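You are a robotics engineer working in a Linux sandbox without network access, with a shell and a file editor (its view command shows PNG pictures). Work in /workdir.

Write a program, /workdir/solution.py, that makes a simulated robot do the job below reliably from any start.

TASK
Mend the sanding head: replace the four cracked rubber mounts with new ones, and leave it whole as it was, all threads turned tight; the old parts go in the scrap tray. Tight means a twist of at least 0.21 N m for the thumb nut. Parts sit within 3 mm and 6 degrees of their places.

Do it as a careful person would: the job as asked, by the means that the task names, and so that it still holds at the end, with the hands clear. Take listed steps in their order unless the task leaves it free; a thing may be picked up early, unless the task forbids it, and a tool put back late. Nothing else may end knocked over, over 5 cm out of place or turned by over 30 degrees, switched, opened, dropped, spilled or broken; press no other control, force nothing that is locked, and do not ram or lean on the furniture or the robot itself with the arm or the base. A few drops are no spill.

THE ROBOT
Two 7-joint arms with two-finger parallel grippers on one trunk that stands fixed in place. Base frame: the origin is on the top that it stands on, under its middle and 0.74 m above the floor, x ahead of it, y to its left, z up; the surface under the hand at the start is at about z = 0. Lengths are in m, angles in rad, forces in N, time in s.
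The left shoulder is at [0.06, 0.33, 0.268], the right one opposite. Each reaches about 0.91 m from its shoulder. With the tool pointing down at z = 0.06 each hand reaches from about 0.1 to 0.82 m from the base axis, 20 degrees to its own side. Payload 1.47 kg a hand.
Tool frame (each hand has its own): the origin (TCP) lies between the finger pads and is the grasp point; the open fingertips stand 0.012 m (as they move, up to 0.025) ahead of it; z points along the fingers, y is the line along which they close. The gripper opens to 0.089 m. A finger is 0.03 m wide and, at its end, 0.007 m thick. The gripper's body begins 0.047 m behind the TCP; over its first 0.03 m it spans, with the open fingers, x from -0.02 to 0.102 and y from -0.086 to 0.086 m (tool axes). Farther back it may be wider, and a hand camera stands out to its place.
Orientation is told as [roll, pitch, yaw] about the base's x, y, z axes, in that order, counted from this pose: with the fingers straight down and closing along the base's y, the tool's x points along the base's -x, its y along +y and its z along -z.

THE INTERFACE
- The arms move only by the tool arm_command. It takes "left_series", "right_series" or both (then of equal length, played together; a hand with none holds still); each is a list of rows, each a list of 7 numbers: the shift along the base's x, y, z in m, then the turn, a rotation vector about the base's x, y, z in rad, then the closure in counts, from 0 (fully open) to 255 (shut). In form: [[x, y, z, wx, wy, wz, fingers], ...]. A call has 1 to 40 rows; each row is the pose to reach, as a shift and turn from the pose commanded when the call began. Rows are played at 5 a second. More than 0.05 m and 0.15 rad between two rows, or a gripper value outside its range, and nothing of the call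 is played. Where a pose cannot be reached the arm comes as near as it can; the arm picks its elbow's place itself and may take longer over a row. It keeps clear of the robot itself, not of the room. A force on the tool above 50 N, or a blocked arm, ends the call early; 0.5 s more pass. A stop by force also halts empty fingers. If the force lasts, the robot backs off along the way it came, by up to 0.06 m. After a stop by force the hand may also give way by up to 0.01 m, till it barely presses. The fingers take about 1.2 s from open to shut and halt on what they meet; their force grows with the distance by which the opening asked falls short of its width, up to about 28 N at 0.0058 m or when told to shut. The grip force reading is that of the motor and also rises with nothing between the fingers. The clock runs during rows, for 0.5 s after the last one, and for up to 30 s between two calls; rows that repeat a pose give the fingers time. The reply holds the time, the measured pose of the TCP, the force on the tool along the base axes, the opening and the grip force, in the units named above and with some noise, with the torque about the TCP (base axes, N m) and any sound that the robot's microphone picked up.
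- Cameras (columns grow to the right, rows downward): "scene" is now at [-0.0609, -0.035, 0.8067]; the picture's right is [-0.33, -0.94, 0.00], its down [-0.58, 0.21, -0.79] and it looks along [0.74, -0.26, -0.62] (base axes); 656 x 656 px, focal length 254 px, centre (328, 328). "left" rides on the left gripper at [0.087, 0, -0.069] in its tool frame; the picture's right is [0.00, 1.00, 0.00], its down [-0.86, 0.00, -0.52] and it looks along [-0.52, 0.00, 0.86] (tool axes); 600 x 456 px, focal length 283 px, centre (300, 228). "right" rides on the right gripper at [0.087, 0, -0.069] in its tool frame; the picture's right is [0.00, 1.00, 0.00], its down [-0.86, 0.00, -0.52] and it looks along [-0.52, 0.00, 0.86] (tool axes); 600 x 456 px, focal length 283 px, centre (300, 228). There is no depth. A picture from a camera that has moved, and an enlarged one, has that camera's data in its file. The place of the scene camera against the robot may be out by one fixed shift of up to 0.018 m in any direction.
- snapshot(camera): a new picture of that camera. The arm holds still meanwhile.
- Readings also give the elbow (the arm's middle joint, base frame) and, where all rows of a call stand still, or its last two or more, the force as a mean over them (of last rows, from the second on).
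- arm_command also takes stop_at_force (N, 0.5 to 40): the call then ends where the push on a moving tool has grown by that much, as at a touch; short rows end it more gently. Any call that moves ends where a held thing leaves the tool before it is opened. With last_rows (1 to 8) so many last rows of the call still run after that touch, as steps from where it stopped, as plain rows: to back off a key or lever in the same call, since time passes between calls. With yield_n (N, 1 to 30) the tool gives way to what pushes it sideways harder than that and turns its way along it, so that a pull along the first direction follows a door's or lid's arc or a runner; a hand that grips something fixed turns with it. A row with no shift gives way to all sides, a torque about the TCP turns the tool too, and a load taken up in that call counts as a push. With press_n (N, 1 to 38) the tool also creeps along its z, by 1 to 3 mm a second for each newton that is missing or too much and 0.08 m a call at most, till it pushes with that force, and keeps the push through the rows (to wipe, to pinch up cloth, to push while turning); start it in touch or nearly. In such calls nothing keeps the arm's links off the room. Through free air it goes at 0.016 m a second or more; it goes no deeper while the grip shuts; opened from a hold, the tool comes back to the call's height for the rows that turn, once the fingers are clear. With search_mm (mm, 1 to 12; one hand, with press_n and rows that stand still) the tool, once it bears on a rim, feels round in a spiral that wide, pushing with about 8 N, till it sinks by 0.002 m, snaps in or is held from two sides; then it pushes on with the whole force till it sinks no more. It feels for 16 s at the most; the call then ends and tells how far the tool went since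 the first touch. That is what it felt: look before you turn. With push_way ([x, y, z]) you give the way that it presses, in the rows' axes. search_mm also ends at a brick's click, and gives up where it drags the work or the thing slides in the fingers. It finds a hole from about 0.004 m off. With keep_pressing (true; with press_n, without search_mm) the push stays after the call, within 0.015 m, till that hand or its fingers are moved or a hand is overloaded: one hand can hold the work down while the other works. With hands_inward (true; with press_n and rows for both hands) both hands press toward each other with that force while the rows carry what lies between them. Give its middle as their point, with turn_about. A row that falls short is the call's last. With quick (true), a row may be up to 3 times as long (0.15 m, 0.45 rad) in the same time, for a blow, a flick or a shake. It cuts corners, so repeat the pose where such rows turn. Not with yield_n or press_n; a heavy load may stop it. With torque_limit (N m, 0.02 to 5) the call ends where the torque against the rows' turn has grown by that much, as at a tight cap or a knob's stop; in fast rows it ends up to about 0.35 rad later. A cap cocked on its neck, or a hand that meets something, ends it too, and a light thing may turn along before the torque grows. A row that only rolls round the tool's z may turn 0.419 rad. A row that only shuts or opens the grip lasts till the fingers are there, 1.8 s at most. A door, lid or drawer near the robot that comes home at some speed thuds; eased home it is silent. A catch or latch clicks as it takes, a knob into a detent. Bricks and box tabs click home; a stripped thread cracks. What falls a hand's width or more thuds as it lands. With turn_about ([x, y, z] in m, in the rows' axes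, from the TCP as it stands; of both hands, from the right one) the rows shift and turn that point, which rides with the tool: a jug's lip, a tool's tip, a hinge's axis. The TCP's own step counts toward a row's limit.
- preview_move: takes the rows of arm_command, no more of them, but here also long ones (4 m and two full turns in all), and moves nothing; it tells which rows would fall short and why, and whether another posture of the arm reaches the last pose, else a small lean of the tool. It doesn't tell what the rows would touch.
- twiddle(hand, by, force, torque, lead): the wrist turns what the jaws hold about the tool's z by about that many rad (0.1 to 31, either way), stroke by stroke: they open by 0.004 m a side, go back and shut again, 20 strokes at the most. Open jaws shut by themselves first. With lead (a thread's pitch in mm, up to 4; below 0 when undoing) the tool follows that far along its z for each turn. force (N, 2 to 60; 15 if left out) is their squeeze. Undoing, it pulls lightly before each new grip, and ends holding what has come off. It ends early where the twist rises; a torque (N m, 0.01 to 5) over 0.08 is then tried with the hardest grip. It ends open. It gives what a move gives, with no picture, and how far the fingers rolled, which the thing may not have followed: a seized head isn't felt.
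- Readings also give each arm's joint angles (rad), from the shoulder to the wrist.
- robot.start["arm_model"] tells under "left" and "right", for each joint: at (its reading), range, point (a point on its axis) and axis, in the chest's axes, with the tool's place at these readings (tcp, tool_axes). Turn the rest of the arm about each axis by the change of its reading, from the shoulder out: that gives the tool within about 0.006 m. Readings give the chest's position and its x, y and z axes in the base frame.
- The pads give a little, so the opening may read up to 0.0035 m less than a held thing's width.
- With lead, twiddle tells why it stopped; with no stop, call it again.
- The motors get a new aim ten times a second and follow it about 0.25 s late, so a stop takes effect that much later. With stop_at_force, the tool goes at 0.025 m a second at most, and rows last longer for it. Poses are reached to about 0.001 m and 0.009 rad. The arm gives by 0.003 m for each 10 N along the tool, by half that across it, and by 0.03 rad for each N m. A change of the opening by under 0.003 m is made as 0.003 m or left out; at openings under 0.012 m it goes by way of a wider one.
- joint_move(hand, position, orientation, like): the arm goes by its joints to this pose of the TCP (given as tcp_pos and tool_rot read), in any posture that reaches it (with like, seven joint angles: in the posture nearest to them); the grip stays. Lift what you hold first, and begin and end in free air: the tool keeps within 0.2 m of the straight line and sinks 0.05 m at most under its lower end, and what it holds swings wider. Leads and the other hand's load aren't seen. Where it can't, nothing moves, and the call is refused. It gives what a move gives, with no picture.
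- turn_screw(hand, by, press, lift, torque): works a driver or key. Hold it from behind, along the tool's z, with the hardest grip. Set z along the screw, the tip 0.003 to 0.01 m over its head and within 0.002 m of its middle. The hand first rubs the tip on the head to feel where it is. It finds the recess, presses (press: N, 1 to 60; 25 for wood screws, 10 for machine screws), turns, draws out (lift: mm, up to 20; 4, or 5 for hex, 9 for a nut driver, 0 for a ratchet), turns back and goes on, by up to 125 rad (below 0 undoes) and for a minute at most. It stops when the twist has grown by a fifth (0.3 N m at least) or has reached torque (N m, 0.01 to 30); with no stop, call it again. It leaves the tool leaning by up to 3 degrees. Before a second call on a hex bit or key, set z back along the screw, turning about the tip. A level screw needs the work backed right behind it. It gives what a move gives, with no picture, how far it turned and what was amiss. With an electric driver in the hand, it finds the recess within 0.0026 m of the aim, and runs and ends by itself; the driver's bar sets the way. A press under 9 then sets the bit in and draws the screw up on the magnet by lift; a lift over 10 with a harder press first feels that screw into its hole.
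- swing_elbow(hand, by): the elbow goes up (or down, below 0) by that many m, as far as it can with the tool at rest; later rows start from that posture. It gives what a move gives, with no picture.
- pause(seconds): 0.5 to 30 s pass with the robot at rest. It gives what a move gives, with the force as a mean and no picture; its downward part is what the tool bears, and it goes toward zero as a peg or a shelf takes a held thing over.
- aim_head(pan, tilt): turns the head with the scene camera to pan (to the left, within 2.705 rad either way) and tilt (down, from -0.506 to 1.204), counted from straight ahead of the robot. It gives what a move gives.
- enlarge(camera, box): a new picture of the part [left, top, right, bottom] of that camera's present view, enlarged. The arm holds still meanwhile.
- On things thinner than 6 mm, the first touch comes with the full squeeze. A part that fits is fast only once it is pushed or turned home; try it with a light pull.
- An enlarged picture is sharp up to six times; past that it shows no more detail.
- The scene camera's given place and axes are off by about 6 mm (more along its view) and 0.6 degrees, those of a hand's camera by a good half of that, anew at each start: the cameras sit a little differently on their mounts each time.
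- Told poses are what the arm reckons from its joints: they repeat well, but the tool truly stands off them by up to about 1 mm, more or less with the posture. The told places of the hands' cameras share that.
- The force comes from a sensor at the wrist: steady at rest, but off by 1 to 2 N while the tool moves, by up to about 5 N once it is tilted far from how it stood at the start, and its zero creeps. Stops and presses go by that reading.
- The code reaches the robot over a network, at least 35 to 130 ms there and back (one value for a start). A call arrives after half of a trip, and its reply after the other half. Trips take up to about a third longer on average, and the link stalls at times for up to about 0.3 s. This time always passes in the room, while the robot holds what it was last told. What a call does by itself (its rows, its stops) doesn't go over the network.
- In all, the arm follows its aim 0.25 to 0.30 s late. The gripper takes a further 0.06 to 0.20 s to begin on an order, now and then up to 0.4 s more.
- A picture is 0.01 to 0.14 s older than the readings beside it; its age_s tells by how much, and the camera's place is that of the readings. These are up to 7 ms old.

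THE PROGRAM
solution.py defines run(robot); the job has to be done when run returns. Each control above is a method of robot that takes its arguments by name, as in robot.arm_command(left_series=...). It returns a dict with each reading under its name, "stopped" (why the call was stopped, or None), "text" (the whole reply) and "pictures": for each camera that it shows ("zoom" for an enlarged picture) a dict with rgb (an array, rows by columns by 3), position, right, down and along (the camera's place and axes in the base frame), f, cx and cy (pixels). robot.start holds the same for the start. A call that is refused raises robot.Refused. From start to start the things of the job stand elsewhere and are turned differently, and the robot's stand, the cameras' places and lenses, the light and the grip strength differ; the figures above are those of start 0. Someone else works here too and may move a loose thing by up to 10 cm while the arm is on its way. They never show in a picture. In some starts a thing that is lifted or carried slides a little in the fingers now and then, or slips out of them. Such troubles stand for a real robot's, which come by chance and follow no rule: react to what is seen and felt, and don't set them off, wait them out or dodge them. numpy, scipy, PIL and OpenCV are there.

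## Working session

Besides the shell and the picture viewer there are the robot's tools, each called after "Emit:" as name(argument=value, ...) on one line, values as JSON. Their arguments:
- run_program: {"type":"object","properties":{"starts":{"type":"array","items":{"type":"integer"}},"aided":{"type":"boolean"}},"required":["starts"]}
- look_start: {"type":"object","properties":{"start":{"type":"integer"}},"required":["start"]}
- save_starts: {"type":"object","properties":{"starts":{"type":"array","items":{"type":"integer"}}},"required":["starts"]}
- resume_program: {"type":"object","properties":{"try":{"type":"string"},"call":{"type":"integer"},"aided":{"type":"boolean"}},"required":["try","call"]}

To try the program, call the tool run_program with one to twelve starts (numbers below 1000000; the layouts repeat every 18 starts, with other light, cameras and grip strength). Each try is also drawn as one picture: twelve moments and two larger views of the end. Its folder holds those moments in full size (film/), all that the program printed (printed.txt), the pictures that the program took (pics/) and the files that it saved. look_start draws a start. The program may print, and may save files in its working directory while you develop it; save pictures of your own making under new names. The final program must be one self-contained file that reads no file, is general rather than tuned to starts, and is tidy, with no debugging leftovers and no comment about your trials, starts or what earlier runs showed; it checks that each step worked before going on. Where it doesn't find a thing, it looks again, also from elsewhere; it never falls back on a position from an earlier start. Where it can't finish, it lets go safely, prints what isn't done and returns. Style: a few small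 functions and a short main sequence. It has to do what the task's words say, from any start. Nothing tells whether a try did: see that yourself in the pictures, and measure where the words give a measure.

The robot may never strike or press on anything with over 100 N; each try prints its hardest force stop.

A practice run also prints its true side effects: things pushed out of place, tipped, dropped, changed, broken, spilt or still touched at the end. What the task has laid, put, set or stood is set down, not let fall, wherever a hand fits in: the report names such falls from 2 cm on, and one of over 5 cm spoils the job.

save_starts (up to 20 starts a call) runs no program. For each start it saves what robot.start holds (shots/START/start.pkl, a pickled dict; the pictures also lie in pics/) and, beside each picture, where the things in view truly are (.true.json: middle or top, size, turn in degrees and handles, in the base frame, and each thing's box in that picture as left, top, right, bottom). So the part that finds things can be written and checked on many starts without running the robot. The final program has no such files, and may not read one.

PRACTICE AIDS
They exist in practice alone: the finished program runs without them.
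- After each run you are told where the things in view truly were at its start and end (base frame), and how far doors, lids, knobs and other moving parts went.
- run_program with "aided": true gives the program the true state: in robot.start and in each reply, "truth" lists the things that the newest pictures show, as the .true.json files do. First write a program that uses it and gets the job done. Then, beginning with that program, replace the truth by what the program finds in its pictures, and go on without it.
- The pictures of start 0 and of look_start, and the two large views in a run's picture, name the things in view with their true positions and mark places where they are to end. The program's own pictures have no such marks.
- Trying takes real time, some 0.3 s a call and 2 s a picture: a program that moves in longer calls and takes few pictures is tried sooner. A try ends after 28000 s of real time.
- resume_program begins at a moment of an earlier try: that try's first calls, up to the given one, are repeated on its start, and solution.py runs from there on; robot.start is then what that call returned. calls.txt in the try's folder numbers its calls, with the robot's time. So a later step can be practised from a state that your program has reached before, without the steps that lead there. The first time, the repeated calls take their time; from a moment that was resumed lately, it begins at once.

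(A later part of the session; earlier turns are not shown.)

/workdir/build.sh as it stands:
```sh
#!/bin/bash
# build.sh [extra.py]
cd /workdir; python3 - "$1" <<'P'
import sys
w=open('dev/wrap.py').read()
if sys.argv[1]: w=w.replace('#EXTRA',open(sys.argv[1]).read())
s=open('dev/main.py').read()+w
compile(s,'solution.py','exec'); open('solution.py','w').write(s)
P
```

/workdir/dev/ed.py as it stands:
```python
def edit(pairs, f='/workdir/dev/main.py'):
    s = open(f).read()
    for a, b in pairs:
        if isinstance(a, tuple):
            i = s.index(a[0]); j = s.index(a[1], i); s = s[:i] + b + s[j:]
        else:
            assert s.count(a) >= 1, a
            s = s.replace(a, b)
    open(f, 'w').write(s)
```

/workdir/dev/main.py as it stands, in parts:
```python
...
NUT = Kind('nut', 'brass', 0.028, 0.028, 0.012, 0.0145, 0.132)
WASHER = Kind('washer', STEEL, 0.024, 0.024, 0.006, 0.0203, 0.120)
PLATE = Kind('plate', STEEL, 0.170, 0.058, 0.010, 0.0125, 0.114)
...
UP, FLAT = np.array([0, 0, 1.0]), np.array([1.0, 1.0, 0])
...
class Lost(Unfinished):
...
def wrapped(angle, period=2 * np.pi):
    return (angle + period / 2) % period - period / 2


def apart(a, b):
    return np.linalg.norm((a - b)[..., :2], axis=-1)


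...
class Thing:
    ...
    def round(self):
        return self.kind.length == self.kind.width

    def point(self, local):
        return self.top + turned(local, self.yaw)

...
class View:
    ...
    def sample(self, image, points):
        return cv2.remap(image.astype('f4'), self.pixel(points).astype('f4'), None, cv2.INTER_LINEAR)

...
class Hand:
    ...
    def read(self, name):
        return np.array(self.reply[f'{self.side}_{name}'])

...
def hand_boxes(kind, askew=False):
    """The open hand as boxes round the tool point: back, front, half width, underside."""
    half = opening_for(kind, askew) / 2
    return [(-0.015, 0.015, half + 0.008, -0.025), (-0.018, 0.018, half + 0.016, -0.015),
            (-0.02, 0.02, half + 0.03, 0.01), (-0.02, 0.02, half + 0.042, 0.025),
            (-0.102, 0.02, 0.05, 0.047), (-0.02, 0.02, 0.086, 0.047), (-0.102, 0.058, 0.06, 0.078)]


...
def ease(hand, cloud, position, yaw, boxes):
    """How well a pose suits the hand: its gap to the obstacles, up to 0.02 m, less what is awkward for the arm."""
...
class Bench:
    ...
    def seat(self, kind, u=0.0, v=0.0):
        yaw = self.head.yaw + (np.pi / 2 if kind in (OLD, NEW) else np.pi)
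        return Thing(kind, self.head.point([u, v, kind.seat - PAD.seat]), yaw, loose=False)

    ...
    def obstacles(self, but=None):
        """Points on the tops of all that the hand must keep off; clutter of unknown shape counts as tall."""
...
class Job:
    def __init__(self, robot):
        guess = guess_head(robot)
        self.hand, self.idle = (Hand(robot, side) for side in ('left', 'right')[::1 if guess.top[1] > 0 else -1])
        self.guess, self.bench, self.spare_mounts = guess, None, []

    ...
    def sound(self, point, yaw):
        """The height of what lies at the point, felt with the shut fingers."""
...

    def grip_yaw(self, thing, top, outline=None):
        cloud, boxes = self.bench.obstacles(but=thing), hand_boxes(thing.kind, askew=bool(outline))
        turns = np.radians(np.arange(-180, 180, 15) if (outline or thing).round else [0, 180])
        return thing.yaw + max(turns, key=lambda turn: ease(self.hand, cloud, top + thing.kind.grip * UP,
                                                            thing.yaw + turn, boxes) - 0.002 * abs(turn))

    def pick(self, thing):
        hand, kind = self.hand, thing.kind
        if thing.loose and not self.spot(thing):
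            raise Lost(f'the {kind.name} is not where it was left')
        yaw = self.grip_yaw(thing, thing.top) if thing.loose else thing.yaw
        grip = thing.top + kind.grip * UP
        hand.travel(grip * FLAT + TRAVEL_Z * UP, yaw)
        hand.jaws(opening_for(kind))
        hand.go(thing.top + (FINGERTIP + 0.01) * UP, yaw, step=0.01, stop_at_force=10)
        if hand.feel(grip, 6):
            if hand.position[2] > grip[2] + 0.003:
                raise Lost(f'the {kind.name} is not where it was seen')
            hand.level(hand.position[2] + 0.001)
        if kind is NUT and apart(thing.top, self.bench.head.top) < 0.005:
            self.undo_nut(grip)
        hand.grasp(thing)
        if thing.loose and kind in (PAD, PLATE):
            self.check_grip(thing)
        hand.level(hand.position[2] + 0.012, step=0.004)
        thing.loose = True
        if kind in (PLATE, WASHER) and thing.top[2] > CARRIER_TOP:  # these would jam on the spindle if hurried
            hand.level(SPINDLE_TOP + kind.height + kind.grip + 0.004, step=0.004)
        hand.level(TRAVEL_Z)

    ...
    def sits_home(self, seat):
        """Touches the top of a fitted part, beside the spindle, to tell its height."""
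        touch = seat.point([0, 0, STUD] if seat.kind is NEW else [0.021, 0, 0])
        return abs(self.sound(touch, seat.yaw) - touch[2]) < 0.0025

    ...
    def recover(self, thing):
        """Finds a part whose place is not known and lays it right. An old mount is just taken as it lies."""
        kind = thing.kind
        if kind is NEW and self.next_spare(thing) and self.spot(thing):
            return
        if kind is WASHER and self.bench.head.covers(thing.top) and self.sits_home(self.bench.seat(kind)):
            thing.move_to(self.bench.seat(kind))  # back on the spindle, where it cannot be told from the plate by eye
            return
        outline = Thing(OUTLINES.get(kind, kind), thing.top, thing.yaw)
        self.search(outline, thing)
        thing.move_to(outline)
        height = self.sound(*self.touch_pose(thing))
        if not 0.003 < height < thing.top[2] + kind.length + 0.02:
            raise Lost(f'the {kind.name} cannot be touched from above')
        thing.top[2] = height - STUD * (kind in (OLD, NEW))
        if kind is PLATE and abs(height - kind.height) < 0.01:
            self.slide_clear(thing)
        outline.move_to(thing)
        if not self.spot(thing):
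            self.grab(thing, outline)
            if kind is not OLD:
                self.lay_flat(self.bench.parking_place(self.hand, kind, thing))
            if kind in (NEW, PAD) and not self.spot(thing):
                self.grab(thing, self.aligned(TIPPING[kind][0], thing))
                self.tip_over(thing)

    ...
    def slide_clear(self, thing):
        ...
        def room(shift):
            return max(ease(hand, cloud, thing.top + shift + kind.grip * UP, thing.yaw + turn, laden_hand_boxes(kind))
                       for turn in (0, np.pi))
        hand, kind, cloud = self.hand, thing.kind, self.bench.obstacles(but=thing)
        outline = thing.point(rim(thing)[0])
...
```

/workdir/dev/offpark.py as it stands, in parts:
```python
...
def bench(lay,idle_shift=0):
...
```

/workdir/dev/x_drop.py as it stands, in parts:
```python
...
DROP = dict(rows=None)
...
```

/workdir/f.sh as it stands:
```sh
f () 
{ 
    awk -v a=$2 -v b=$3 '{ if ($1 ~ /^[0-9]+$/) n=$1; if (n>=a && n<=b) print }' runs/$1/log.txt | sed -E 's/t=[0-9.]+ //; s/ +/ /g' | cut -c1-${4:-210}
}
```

```bash
cd /workdir; python3 ev.py 056 22; grep -c leant runs/056*/log.txt | grep -v ":0"
```

```text
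== 056_start3025 END calls 547 real 1202 t=1160.0 searches 1 homes 8 err mean 1.0
    63 release pad dz 3.7
    286 [insert new mount] w=0.0 heard: thud; stopped in row 4 (left hand): the held thing left the tool; the commanded pose is now the measured one
    286 RAISE Lost the new mount is not in the fingers in insert
== 056_start3027 END calls 537 real 1291 t=1144.3 searches 3 homes 8 err mean 1.1
    45 spot tray score 0.95 share 0.99 err [-1.2 -0.5] yaw -0.4 tilt 0 moved 33.1
== 056_start3031 END calls 563 real 1269 t=1157.7 searches 0 homes 8 err mean 0.6
    340 spot new mount score 0.90 share 1.00 err [0.4 0.3] yaw 0.0 tilt 0 moved 9.1
    432 RAISE Lost the nut is not in the fingers in pick
    433 SEARCH nut
    442 FOUND nut [0.2709 0.1143 0.012 ] err [-0.1  0.3] yaw 0.0 tilt 0
== 056_start3033 END calls 530 real 1309 t=1162.9 searches 1 homes 8 err mean 1.0
== 056_start3038 END calls 529 real 1252 t=1137.8 searches 0 homes 8 err mean 0.5
== 056_start3039 END calls 509 real 1233 t=1105.4 searches 2 homes 8 err mean 0.7
== 056_start3042 END calls 468 real 1131 t=1090.7 searches 0 homes 8 err mean 0.5
    105 [set_down plate] w=0.0454 heard: thud; stopped in row 5 (right hand): the held thing left the tool; the commanded pose is now the measured one
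    105 RAISE Lost the plate is not in the fingers in set_down
    106 SEARCH plate
    114 FOUND plate [ 0.409  -0.5451  0.01  ] err [ 0.  -0.1] yaw -0.3 tilt 0
    121 SLID plate [0. 0.] err [-1.  -0.1] yaw -0.3 tilt 0 r 0.41
    141 release plate dz 3.0
== 056_start3046 END calls 433 real 1094 t=1040.5 searches 0 homes 8 err mean 0.6
    35 spot block score 0.75 share 0.45 err [ 0.6 -0. ] yaw -0.1 tilt 0 moved 9.0
    195 spot block score 0.85 share 0.48 err [ 1.3 -0.8] yaw 0.1 tilt 0 moved 1.1
    220 spot block score 0.86 share 0.49 err [ 1.2 -0.7] yaw -0.0 tilt 0 moved 0.2
    247 spot block score 0.88 share 0.44 err [ 1.1 -0.2] yaw 0.2 tilt 0 moved 0.5
    250 spot new mount score 0.90 share 1.00 err [ 0.3 -0.1] yaw 0.0 tilt 0 moved 10.0
    272 spot block score 0.92 share 0.50 err [ 1.  -0.2] yaw 0.2 tilt 0 moved 0.1
== 056_start3047 END calls 434 real 1213 t=1055.3 searches 2 homes 8 err mean 1.6
== 056_start3050 END calls 436 real 1076 t=1025.3 searches 1 homes 8 err mean 0.8
    217 home new mount dz -1.8
    268 home new mount dz -1.6
    294 home new mount dz -1.7
    318 home plate dz -1.6
    401 home nut dz -1.6
== 056_start3053 END calls 220 real 585 t=522.0 searches 0 homes 0 err mean 0.3
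    35 spot block score 0.77 share 0.36 err [ 0.5 -0.2] yaw -0.1 tilt 0 moved 6.6
    76 [set_down nut] w=0.0 heard: thud; stopped in row 15 (right hand): the held thing left the tool; the commanded pose is now the measured one
    76 RAISE Lost the nut is not in the fingers in set_down
    77 SEARCH nut
    85 FOUND nut [ 0.3952 -0.3927  0.012 ] err [0.2 0.3] yaw 0.0 tilt 0
    105 RAISE Lost the nut is not where it was seen in pick
    106 SEARCH nut
    114 FOUND nut [ 0.3957 -0.3932  0.012 ] err [-0.3 -0.2] yaw 0.0 tilt 0
    133 RAISE Lost the nut is not where it was seen in pick
    134 SEARCH nut
    142 FOUND nut [ 0.3962 -0.3933  0.012 ] err [ 0.2 -0.3] yaw 0.0 tilt 0
    161 RAISE Lost the nut is not where it was seen in pick
    162 SEARCH nut
    170 FOUND nut [ 0.3966 -0.3939  0.012 ] err [0.6 0.1] yaw 0.0 tilt 0
    189 RAISE Lost the nut is not where it was seen in pick
    190 SEARCH nut
    198 FOUND nut [ 0.3972 -0.394   0.012 ] err [0.2 0. ] yaw 0.0 tilt 0
    217 RAISE Lost the nut is not where it was seen in pick
    218 RAISE Unfinished the nut is not where it was seen in transfer
    218 PRINT Stopped: the nut is not where it was seen. Not done: take apart, scrap old mounts, fit new mounts, put together, check and withdraw
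== 056_start3058 END calls 435 real 1204 t=1029.9 searches 0 homes 8 err mean 0.5
```

```bash
cd /workdir; source f.sh; f 056_start3053 72 107 190 | cut -c1-190; grep -h -E "^(NOT)?(home|HOME)" runs/05[156]*/log.txt | awk '{k=$2; v=$NF; n[k]++; s[k]+=v; if(!(k in mn)||v<mn[k])mn[k]=v; if(!(k in mx)||v>mx[k])mx[k]=v} END{for(k in n)print k,n[k],s[k]/n[k],mn[k],mx[k]}'; ls runs/056_start3053/pics | sed -n 14,24p
```

```text
 72 twiddle p=[ 0.5052 -0.413 0.1589] r=[ 0.002 -0.002 -0.717] F=[-0.2 -0.1 -0.5] w=0.0272 q=[-0.16 0.03 -0.03 2.22 0. 0.89 -2.61] {'by': -25, 'lead': -1.25} ['fingers rolled: -7.33', 'strok
 73 arm_com p=[ 0.5052 -0.413 0.1588] r=[ 0.002 -0.002 -0.717] F=[-0.1 0.1 -0.5] w=0.0272 q=[-0.16 0.03 -0.03 2.22 0. 0.89 -2.61] 
 74 arm_com p=[ 0.5055 -0.413 0.1716] r=[ 0.002 -0.002 -0.717] F=[-0.5 0.1 -0.6] w=0.0272 q=[-0.16 0.01 -0.03 2.2 0. 0.93 -2.61] 
 75 arm_com p=[ 0.5049 -0.413 0.19 ] r=[ 0.002 0. -0.717] F=[-0.7 0. -0.6] w=0.0272 q=[-0.16 -0.01 -0.03 2.17 0. 0.98 -2.61] 
set_down nut
 76 arm_com p=[ 0.381 -0.4006 0.1908] r=[ 0.002 0.005 -2.665] F=[-0.3 0. 0. ] w=0.0 q=[-0.33 -0.45 0.1 2.58 0.06 1. -0.74] ['heard: thud', 'stopped in row 15 (right hand): the held thing lef
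RAISE Lost the nut is not in the fingers in set_down
 77 arm_com p=[ 0.3809 -0.4006 0.1906] r=[ 0.002 0.004 -2.665] F=[-0.2 -0.1 0. ] w=0.0416 q=[-0.33 -0.45 0.1 2.58 0.05 1. -0.74] 
SEARCH nut
 78 arm_com p=[ 0.381 -0.4006 0.2299] r=[ 0.002 0.005 -2.665] F=[-0.4 -0.1 0.1] w=0.0416 q=[-0.32 -0.49 0.09 2.5 0.05 1.13 -0.74] 
 79 arm_com p=[ 0.3812 -0.4006 0.23 ] r=[ 0.002 0.004 -2.665] F=[-0.2 0. 0.1] w=0.0888 q=[-0.32 -0.49 0.09 2.5 0.05 1.13 -0.74] 
 80 arm_com p=[ 0.3813 -0.4008 0.23 ] r=[-0.002 -0.002 -2.356] F=[-0.1 -0.1 0. ] w=0.0888 q=[-0.26 -0.48 0.04 2.49 0.02 1.14 -1.02] 
 81 pause p=[ 0.3813 -0.4005 0.2299] r=[ 0. -0.002 -2.358] F=[-0.2 -0.1 -0.1] w=0.0888 q=[-0.26 -0.48 0.04 2.49 0.02 1.13 -1.02] 
 82 enlarge
 T thick was [0.506, -0.414, 0.117] y-45.0 t0; thumb nut [0.395, -0.393, 0.006] y26.0 t0
 83 arm_com p=[ 0.3952 -0.4615 0.19 ] r=[-0.003 -0.002 -1.569] F=[-0.2 -0.1 0. ] w=0.0888 q=[-0.17 -0.33 -0.19 2.48 -0.08 0.99 -1.88] 
 84 pause p=[ 0.395 -0.4613 0.19 ] r=[-0.002 -0.002 -1.571] F=[-0.3 0. 0.1] w=0.0888 q=[-0.17 -0.33 -0.19 2.48 -0.08 0.99 -1.88] 
 85 enlarge
spot nut score 0.87 share 1.00 err [0.2 0.3] yaw 0.0 tilt 0 moved 0.2
FOUND nut [ 0.3952 -0.3927 0.012 ] err [0.2 0.3] yaw 0.0 tilt 0
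 86 arm_com p=[ 0.395 -0.4613 0.19 ] r=[-0.002 -0.002 -1.571] F=[-0.3 -0.1 0.1] w=0.0888 q=[-0.17 -0.33 -0.19 2.48 -0.08 0.99 -1.88] 
 87 arm_com p=[ 0.3951 -0.4613 0.1899] r=[-0.002 -0.002 -1.571] F=[-0.3 0.1 0.1] w=0.0 q=[-0.17 -0.33 -0.19 2.48 -0.08 0.99 -1.88] 
 88 arm_com p=[ 0.3956 -0.4094 0.1895] r=[-0.002 0. 1.733] F=[-0.4 0. 0.2] w=0.0 q=[-0.58 -0.4 0.33 2.53 0.15 1. 1.05] 
 89 arm_com p=[ 0.3947 -0.393 0.1898] r=[-0.002 -0.002 0.787] F=[-0.2 0.1 -0.1] w=0.0 q=[-0.72 -0.45 0.5 2.54 0.25 1.02 1.96] 
 90 arm_com p=[ 0.3952 -0.3927 0.1243] r=[ 0. -0.002 0.79 ] F=[-0.2 0.2 0.1] w=0.0 q=[-0.72 -0.32 0.55 2.64 0.23 0.78 1.99] {'stop_at_force': 4} 
 91 arm_com p=[ 0.3955 -0.3929 0.0603] r=[-0.002 -0.002 0.79 ] F=[-0.4 0.1 0.2] w=0.0 q=[-0.77 -0.11 0.6 2.7 0.12 0.53 2.08] {'stop_at_force': 4} 
 92 arm_com p=[ 0.3948 -0.3929 0.0364] r=[ 0. -0.002 0.788] F=[-0.6 0.3 0.7] w=0.0 q=[-0.78 -0.01 0.6 2.72 0.01 0.43 2.15] {'stop_at_force': 4} ["stopped in row 10 (right hand): the force on
 93 arm_com p=[ 0.3949 -0.3929 0.0364] r=[ 0. -0.002 0.79 ] F=[-0.5 0.4 0.7] w=0.0 q=[-0.78 -0.01 0.6 2.72 0.01 0.43 2.15] {'stop_at_force': 4} ["stopped in row 2 (right hand): the force on 
 T thumb nut [0.396, -0.393, 0.006] y26.0 t0
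 94 arm_com p=[ 0.3945 -0.3927 0.1902] r=[0. 0. 0.788] F=[-0.1 0.3 0.4] w=0.0 q=[-0.7 -0.45 0.48 2.54 0.24 1.02 1.97] 
 95 arm_com p=[ 0.444 -0.3435 0.19 ] r=[0.002 0.002 0.789] F=[-0.1 -0.1 0.1] w=0.0 q=[-0.68 -0.29 0.62 2.4 0.2 1. 2.15] 
 96 pause p=[ 0.4438 -0.344 0.19 ] r=[0.002 0. 0.789] F=[-0.2 0. 0. ] w=0.0 q=[-0.68 -0.29 0.61 2.4 0.2 0.99 2.15] 
 97 enlarge
spot nut score 0.82 share 1.00 err [-0.3 -0.1] yaw 0.0 tilt 0 moved 0.6
pick nut
 98 arm_com p=[ 0.4446 -0.3446 0.1898] r=[0.002 0. 0.789] F=[-0.2 0. 0.2] w=0.0 q=[-0.69 -0.29 0.61 2.4 0.2 0.99 2.15] 
 99 pause p=[ 0.4446 -0.3446 0.1898] r=[0.002 0. 0.789] F=[-0.2 -0.2 0.2] w=0.0 q=[-0.69 -0.29 0.61 2.4 0.2 0.99 2.15] 
 100 enlarge
spot nut score 0.89 share 1.00 err [-0.3 -0.1] yaw 0.0 tilt 0 moved 0.1
 101 arm_com p=[ 0.3954 -0.3929 0.1894] r=[-0.002 0.002 2.354] F=[-0.3 0.2 0.2] w=0.0 q=[-0.44 -0.41 0.24 2.54 0.11 1. 0.51] 
 102 arm_com p=[ 0.3956 -0.3931 0.1895] r=[-0.002 0.002 2.353] F=[-0.2 0.1 0. ] w=0.0416 q=[-0.44 -0.4 0.24 2.54 0.11 1. 0.51] 
 103 arm_com p=[ 0.3961 -0.3931 0.127 ] r=[-0.004 0.002 2.354] F=[-0.5 0.7 1.2] w=0.0416 q=[-0.44 -0.29 0.26 2.64 0.1 0.78 0.52] {'stop_at_force': 10} ["stopped in row 8 (right hand): the fo
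 104 arm_com p=[ 0.396 -0.3933 0.1267] r=[0. 0.003 2.358] F=[-1.3 0.8 0.3] w=0.0416 q=[-0.44 -0.28 0.26 2.64 0.1 0.77 0.52] {'stop_at_force': 6} ["stopped in row 3 (right hand): the force on
 T cracked r [0.449, -0.383, 0.092] y-45.0 t1
 105 arm_com p=[ 0.3954 -0.3936 0.097 ] r=[0. 0.004 2.355] F=[-1.5 -0.7 0.6] w=0.0412 q=[-0.44 -0.21 0.26 2.68 0.09 0.66 0.54] {'stop_at_force': 6} ["stopped in row 12 (right hand): the forc
 T cracked r [0.475, -0.357, 0.092] y-45.0 t0
RAISE Lost the nut is not where it was seen in pick
 106 arm_com p=[ 0.3955 -0.3935 0.097 ] r=[0.002 0.004 2.356] F=[-2. -0.8 0.4] w=0.0412 q=[-0.44 -0.21 0.26 2.68 0.08 0.66 0.54] 
SEARCH nut
 107 arm_com p=[ 0.3957 -0.3929 0.2307] r=[-0.002 0.004 2.356] F=[-0.3 0.4 0. ] w=0.0416 q=[-0.42 -0.45 0.21 2.46 0.1 1.12 0.51] 
pad 30 -0.53 -1.5 0.5
nut 31 -0.667742 -1.6 0.5
washer 32 -0.678125 -1.5 0.4
new 136 -0.714706 -1.8 0.2
plate 32 -0.65625 -1.6 0.2
017_right.png
020_right.json
020_right.png
024_right.json
024_right.png
027_right.json
027_right.png
031_right.json
031_right.png
035_zoom.json
035_zoom.png
```

View /workdir/runs/056_start3053/film.png

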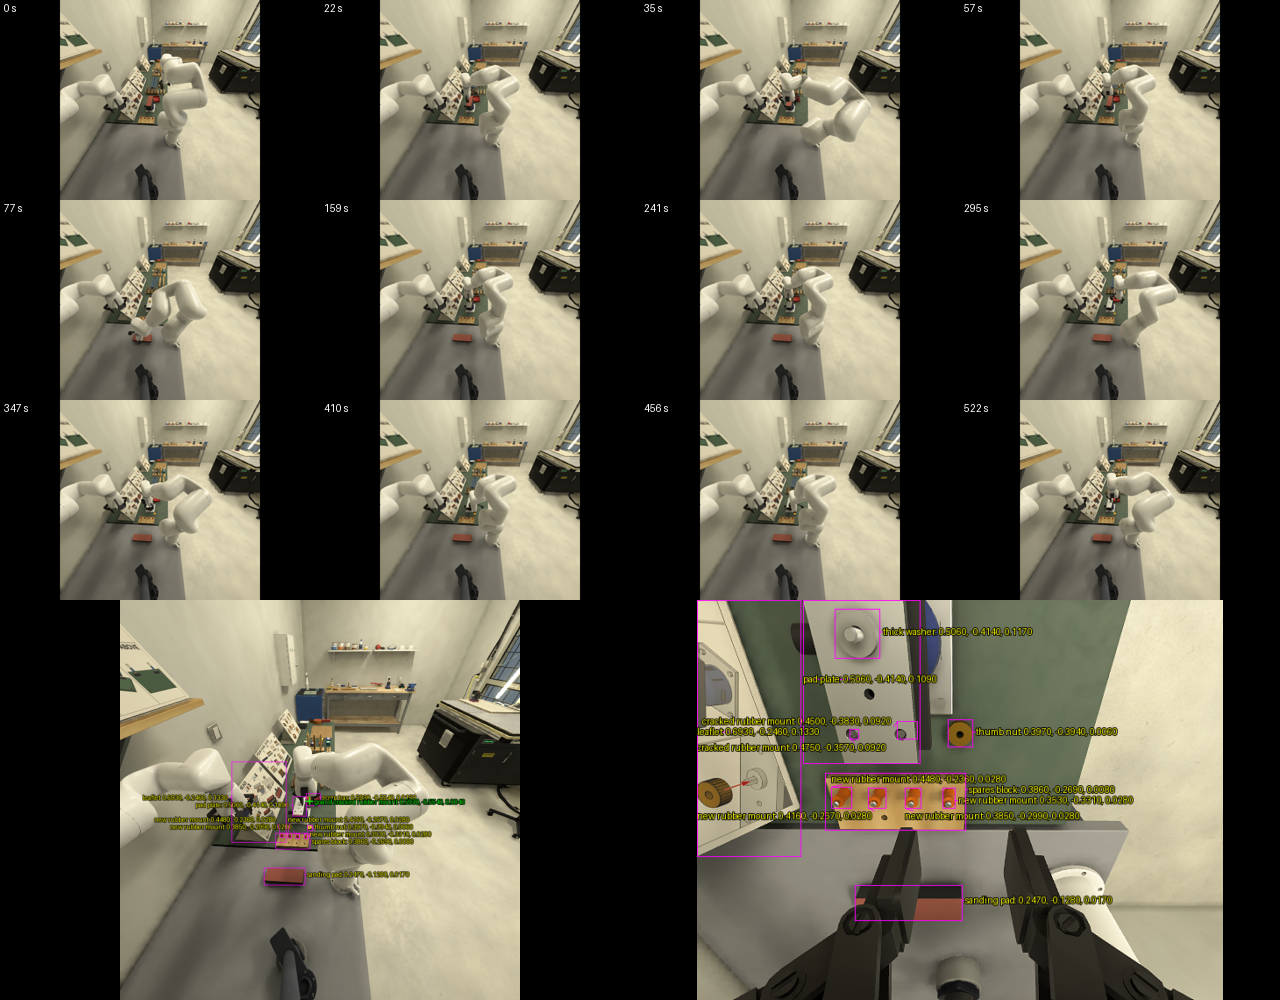

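```bash
cd /workdir; cp dev/main.py dev/main_v12.py; python3 - <<'E'
s=open('dev/main.py').read()
def rep(a,b):
    global s
    assert s.count(a)==1,a
    s=s.replace(a,b)
rep("if kind is PLATE and abs(height - kind.height) < 0.01:","if kind in (PLATE, WASHER, NUT) and abs(height - kind.height) < 0.005:")
rep("""                       for turn in (0, np.pi))
        hand, kind, cloud""","""                       for turn in thing.turns(30))
        hand, kind, cloud""")
rep("""    def point(self, local):""","""    def turns(self, step):
        \"\"\"The turns that leave its outline the same, in steps of so many degrees if it is round.\"\"\"
        return np.radians(np.arange(-180, 180, step) if self.round else [0, 180])

    def point(self, local):""")
a=s.index("    def grip_yaw("); b=s.index("    def pick(")
s=s[:a]+'''    def grip_yaw(self, thing, top, outline=None):
        def merit(yaw):
            failures = sum(apart(point, top) < 0.01 and abs(wrapped(yaw - tried)) < 0.7 for point, tried in self.blocked)
            return (ease(self.hand, cloud, top + thing.kind.grip * UP, yaw, boxes)
                    - 0.002 * abs(yaw - thing.yaw) - 0.03 * failures)
        cloud, boxes = self.bench.obstacles(but=thing), hand_boxes(thing.kind, askew=bool(outline))
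        return max(thing.yaw + (outline or thing).turns(15), key=merit)

'''+s[b:]
rep("self.guess, self.bench, self.spare_mounts = guess, None, []","self.guess, self.bench, self.spare_mounts, self.blocked = guess, None, [], []")
rep("""                raise Lost(f'the {kind.name} is not where it was seen')""","""                self.blocked.append((grip, yaw))
                raise Lost(f'the hand does not get round the {kind.name}')""")
rep("return abs(self.sound(touch, seat.yaw) - touch[2]) < 0.0025","return -0.0035 < self.sound(touch, seat.yaw) - touch[2] < 0.0022")
open('dev/main.py','w').write(s)
E
awk 'length>120{print FILENAME": "FNR}' dev/main.py; grep -n "def slide_clear" -A16 dev/main.py
```

```text
dev/main.py: 726
884:    def slide_clear(self, thing):
885-        """With the fingertips resting on a flat part, slides it out to where the open hand fits round it."""
886-        def room(shift):
887-            return max(ease(hand, cloud, thing.top + shift + kind.grip * UP, thing.yaw + turn, laden_hand_boxes(kind))
888-                       for turn in thing.turns(30))
889-        hand, kind, cloud = self.hand, thing.kind, self.bench.obstacles(but=thing)
890-        outline = thing.point(rim(thing)[0])
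891-        shifts = [shift for shift in lattice(0.08, 0.08, 0.02).reshape(-1, 3)
892-                  if self.bench.at(self.bench.ground, outline + shift).all() and hand.reaches(hand.position + shift)]
893-        shift = max(shifts, key=lambda shift: room(shift) - 0.15 * apart(shift, 0), default=0 * UP)
894-        if room(0 * UP) < min(0, room(shift)):
895-            hand.go(hand.position + shift, step=0.004, press_n=10, trust=1)
896-            thing.top += shift
897-
898-    def grab(self, thing, outline):
899-        """Takes a part that lies askew."""
900-        hand = self.hand
```

```bash
cd /workdir; python3 - <<'E'
s=open('dev/main.py').read()
def rep(a,b):
    global s
    assert s.count(a)==1,a
    s=s.replace(a,b)
rep("abs(height - kind.height) < 0.005:","abs(height - kind.height) < 0.009:")
rep("""            failures = sum(apart(point, top) < 0.01 and abs(wrapped(yaw - tried)) < 0.7 for point, tried in self.blocked)
""","""            failures = sum(apart(at, top) < 0.01 and abs(wrapped(yaw - tried)) < 0.7 for at, tried in self.blocked)
""")
open('dev/main.py','w').write(s)
E
cat dev/x_drop.py; grep -h "left the tool" runs/0[345]*/log.txt | grep -v "^RAISE" | sed -E 's/t=[0-9.]+ //; s/ +/ /g' | cut -c1-150 | tail -20
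```

```text
# practice only: opens the fingers in mid-carry to stage a fallen part for the recovery code
import random
DROP = dict(rows=None)
_play = Hand.play
def _dropping_play(s, rows, trust=0.3, **options):
    moving = np.abs(np.asarray(rows)).max() > 1e-6
    if DROP['rows'] is None or not s.held or not moving or options or s.held.kind.name not in DROP['kinds']:
        return _play(s, rows, trust, **options)
    if DROP['rows'] >= len(rows) and not (len(rows) and rows[-1][2] < -0.02):
        DROP['rows'] -= len(rows)
        return _play(s, rows, trust, **options)
    k, DROP['rows'] = min(DROP['rows'], len(rows) - 1), None
    if DROP.get('roll'):
        s.position = s.read('tcp_pos'); s.angles = np.r_[s.read('tool_rot')[:2], s.angles[2]]
        s.level(HIGH_Z); axis = turned([1, 0, 0], s.angles[2]) * DROP['roll']
        _play(s, [[0, 0, 0, *(axis * i / 10)] for i in range(1, 11)], 1)
        log('DROP rolled', s.held.kind.name)
        s.opening = WIDE_OPEN
        return _play(s, np.zeros((1, 6)), 1)
    log('DROP', s.held.kind.name, 'row', k, 'of', len(rows))
    s.opening = s.held.kind.width + 0.008
    series = [[*map(float, row), 255.0 if i < k else 255 * (1 - s.opening / WIDE_OPEN)] for i, row in enumerate(rows)]
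    series += series[-1:] * 3 if len(rows) - k < 4 else []
    reply = s.robot.arm_command(**{s.side + '_series': series})
    reply['text'] += '\nleft the tool'
    return s.note(reply, trust)
Hand.play = _dropping_play
def arm(kinds, lo=3, hi=22, roll=0):
    DROP.update(kinds=kinds, rows=random.randint(lo, hi), roll=roll)
_tr = Job.transfer
def _transfer(s, thing, deliver, *where):
    plan = DROP['plan'](thing)
    if plan: arm([thing.kind.name], **plan)
    _tr(s, thing, deliver, *where)
    if plan: log('DELIVERED', thing.kind.name, 'undropped' * (DROP['rows'] is not None))
    DROP['rows'] = None
Job.transfer = _transfer
def _nothing(s): pass
#SCENARIO
 135 arm_com p=[0.4846 0.4346 0.1897] r=[ 0. 0. -2.361] F=[-0.2 0.5 -0.2] w=0.0437 q=[-1.91 -0.93 1.35 2.15 0.92 1.39 -0.15] ['stopped in row 2 (left 
 107 arm_com p=[0.5902 0.2938 0.0985] r=[ 0.005 -0.002 2.354] F=[ 0.1 -0.2 -0.1] w=0.0 q=[-2.17 -0.64 2.11 1.92 0.67 0.98 -1.17] ['heard: thud', 'stop
 43 arm_com p=[ 0.5362 -0.4436 0.1902] r=[-0.003 0.003 2.389] F=[-0.2 0. 0.2] w=0.0172 q=[-0.46 0.1 0.23 2.04 -0.03 1. 0.54] ['stopped in row 1 (right
 195 arm_com p=[ 0.5011 -0.4091 0.1393] r=[0. 0.002 2.347] F=[ 0.6 -0.1 -0.8] w=0.0076 q=[ 1.09 0.16 -1.29 2.26 0.2 0.85 0.46] ['stopped in row 1 (rig
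 184 arm_com p=[ 0.3818 -0.5178 0.1665] r=[0. 0.004 2.348] F=[-1. 0.5 -0.5] w=0.0097 q=[ 0. -0.28 -0.52 2.48 -0.18 0.91 0.41] ['stopped in row 5 (righ
 262 arm_com p=[0.6011 0.3452 0.2232] r=[-0.002 0.005 -2.363] F=[ 0.4 -0.3 0. ] w=0.0332 q=[-2.09 -0.94 1.55 1.69 0.94 1.51 0.16] {'stop_at_force': 15
 110 arm_com p=[ 0.506 -0.415 0.1388] r=[-0.004 0. 2.353] F=[-0.7 -0.5 -0.5] w=0.0424 q=[-0.63 0.07 0.44 2.24 -0.04 0.84 0.63] ['stopped in row 4 (rig
 121 arm_com p=[ 0.523 -0.617 0.1904] r=[ 0.002 -0.002 2.355] F=[-0.8 -0.4 -0.3] w=0.0181 q=[-0.8 0.29 0.28 1.79 -0.09 1.07 0.3 ] ['heard: thud', 'sto
 228 arm_com p=[ 0.4655 -0.3504 0.1904] r=[ 0. -0.007 2.779] F=[-0.9 0.2 0.1] w=0.0 q=[ 0.1 -0.16 -0.14 2.33 -0.03 0.98 0.33] ['heard: thud', 'stopped
 436 arm_com p=[0.5038 0.2096 0.1905] r=[ 0.002 -0.002 2.351] F=[ 0.4 -0.2 0.9] w=0.0 q=[-1.43 -0.63 1.49 2.1 0.68 1.2 -1.04] ['heard: thud', 'stopped
 466 arm_com p=[0.4576 0.1435 0.0378] r=[ 0.002 0.003 -2.622] F=[-0.1 -0.1 0.4] w=0.0 q=[-1.4 -0.95 1.78 2.27 1.17 1.04 0.18] ['stopped in row 3 (left
 107 arm_com p=[ 0.6019 -0.6509 0.0443] r=[-0.005 0. -2.353] F=[-0.8 0.3 0.1] w=0.042 q=[-0.98 0.86 0.61 1.47 -0.55 0.99 -1.02] {'stop_at_force': 4} [
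 44 arm_com p=[ 0.3665 -0.2116 0.1894] r=[ 0. -0.002 -3.042] F=[-0.1 0.2 0.2] w=0.0 q=[-0.64 -0.73 0.9 2.54 0.6 1.18 -0.24] ['heard: thud', 'stopped i
 286 arm_com p=[0.4314 0.3331 0.1897] r=[-0.002 -0.004 -1.92 ] F=[ 0.5 0.2 -0.1] w=0.0 q=[-1.38 -0.86 1.16 2.38 0.8 1.31 0.55] ['heard: thud', 'stoppe
 105 arm_com p=[ 0.4169 -0.5309 0.1897] r=[0.003 0.005 2.36 ] F=[ 0. 0.1 -0.2] w=0.0454 q=[-0.65 -0.16 0.13 2.33 0.02 0.97 0.26] ['heard: thud', 'stop
 76 arm_com p=[ 0.381 -0.4006 0.1908] r=[ 0.002 0.005 -2.665] F=[-0.3 0. 0. ] w=0.0 q=[-0.33 -0.45 0.1 2.58 0.06 1. -0.74] ['heard: thud', 'stopped in
```

```bash
cd /workdir; python3 - <<'E'
s=open('dev/x_drop.py').read().replace('#SCENARIO','''
_count = [0]; _when = set(random.sample(range(2, 16), 3))
def _plan(thing):
    _count[0] += 1
    return dict(lo=3, hi=20) if _count[0] - 1 in _when else None
DROP['plan'] = _plan
''')
open('dev/x_drop3.py','w').write(s)
E
./build.sh dev/x_drop3.py
```

```text
(no output)
```

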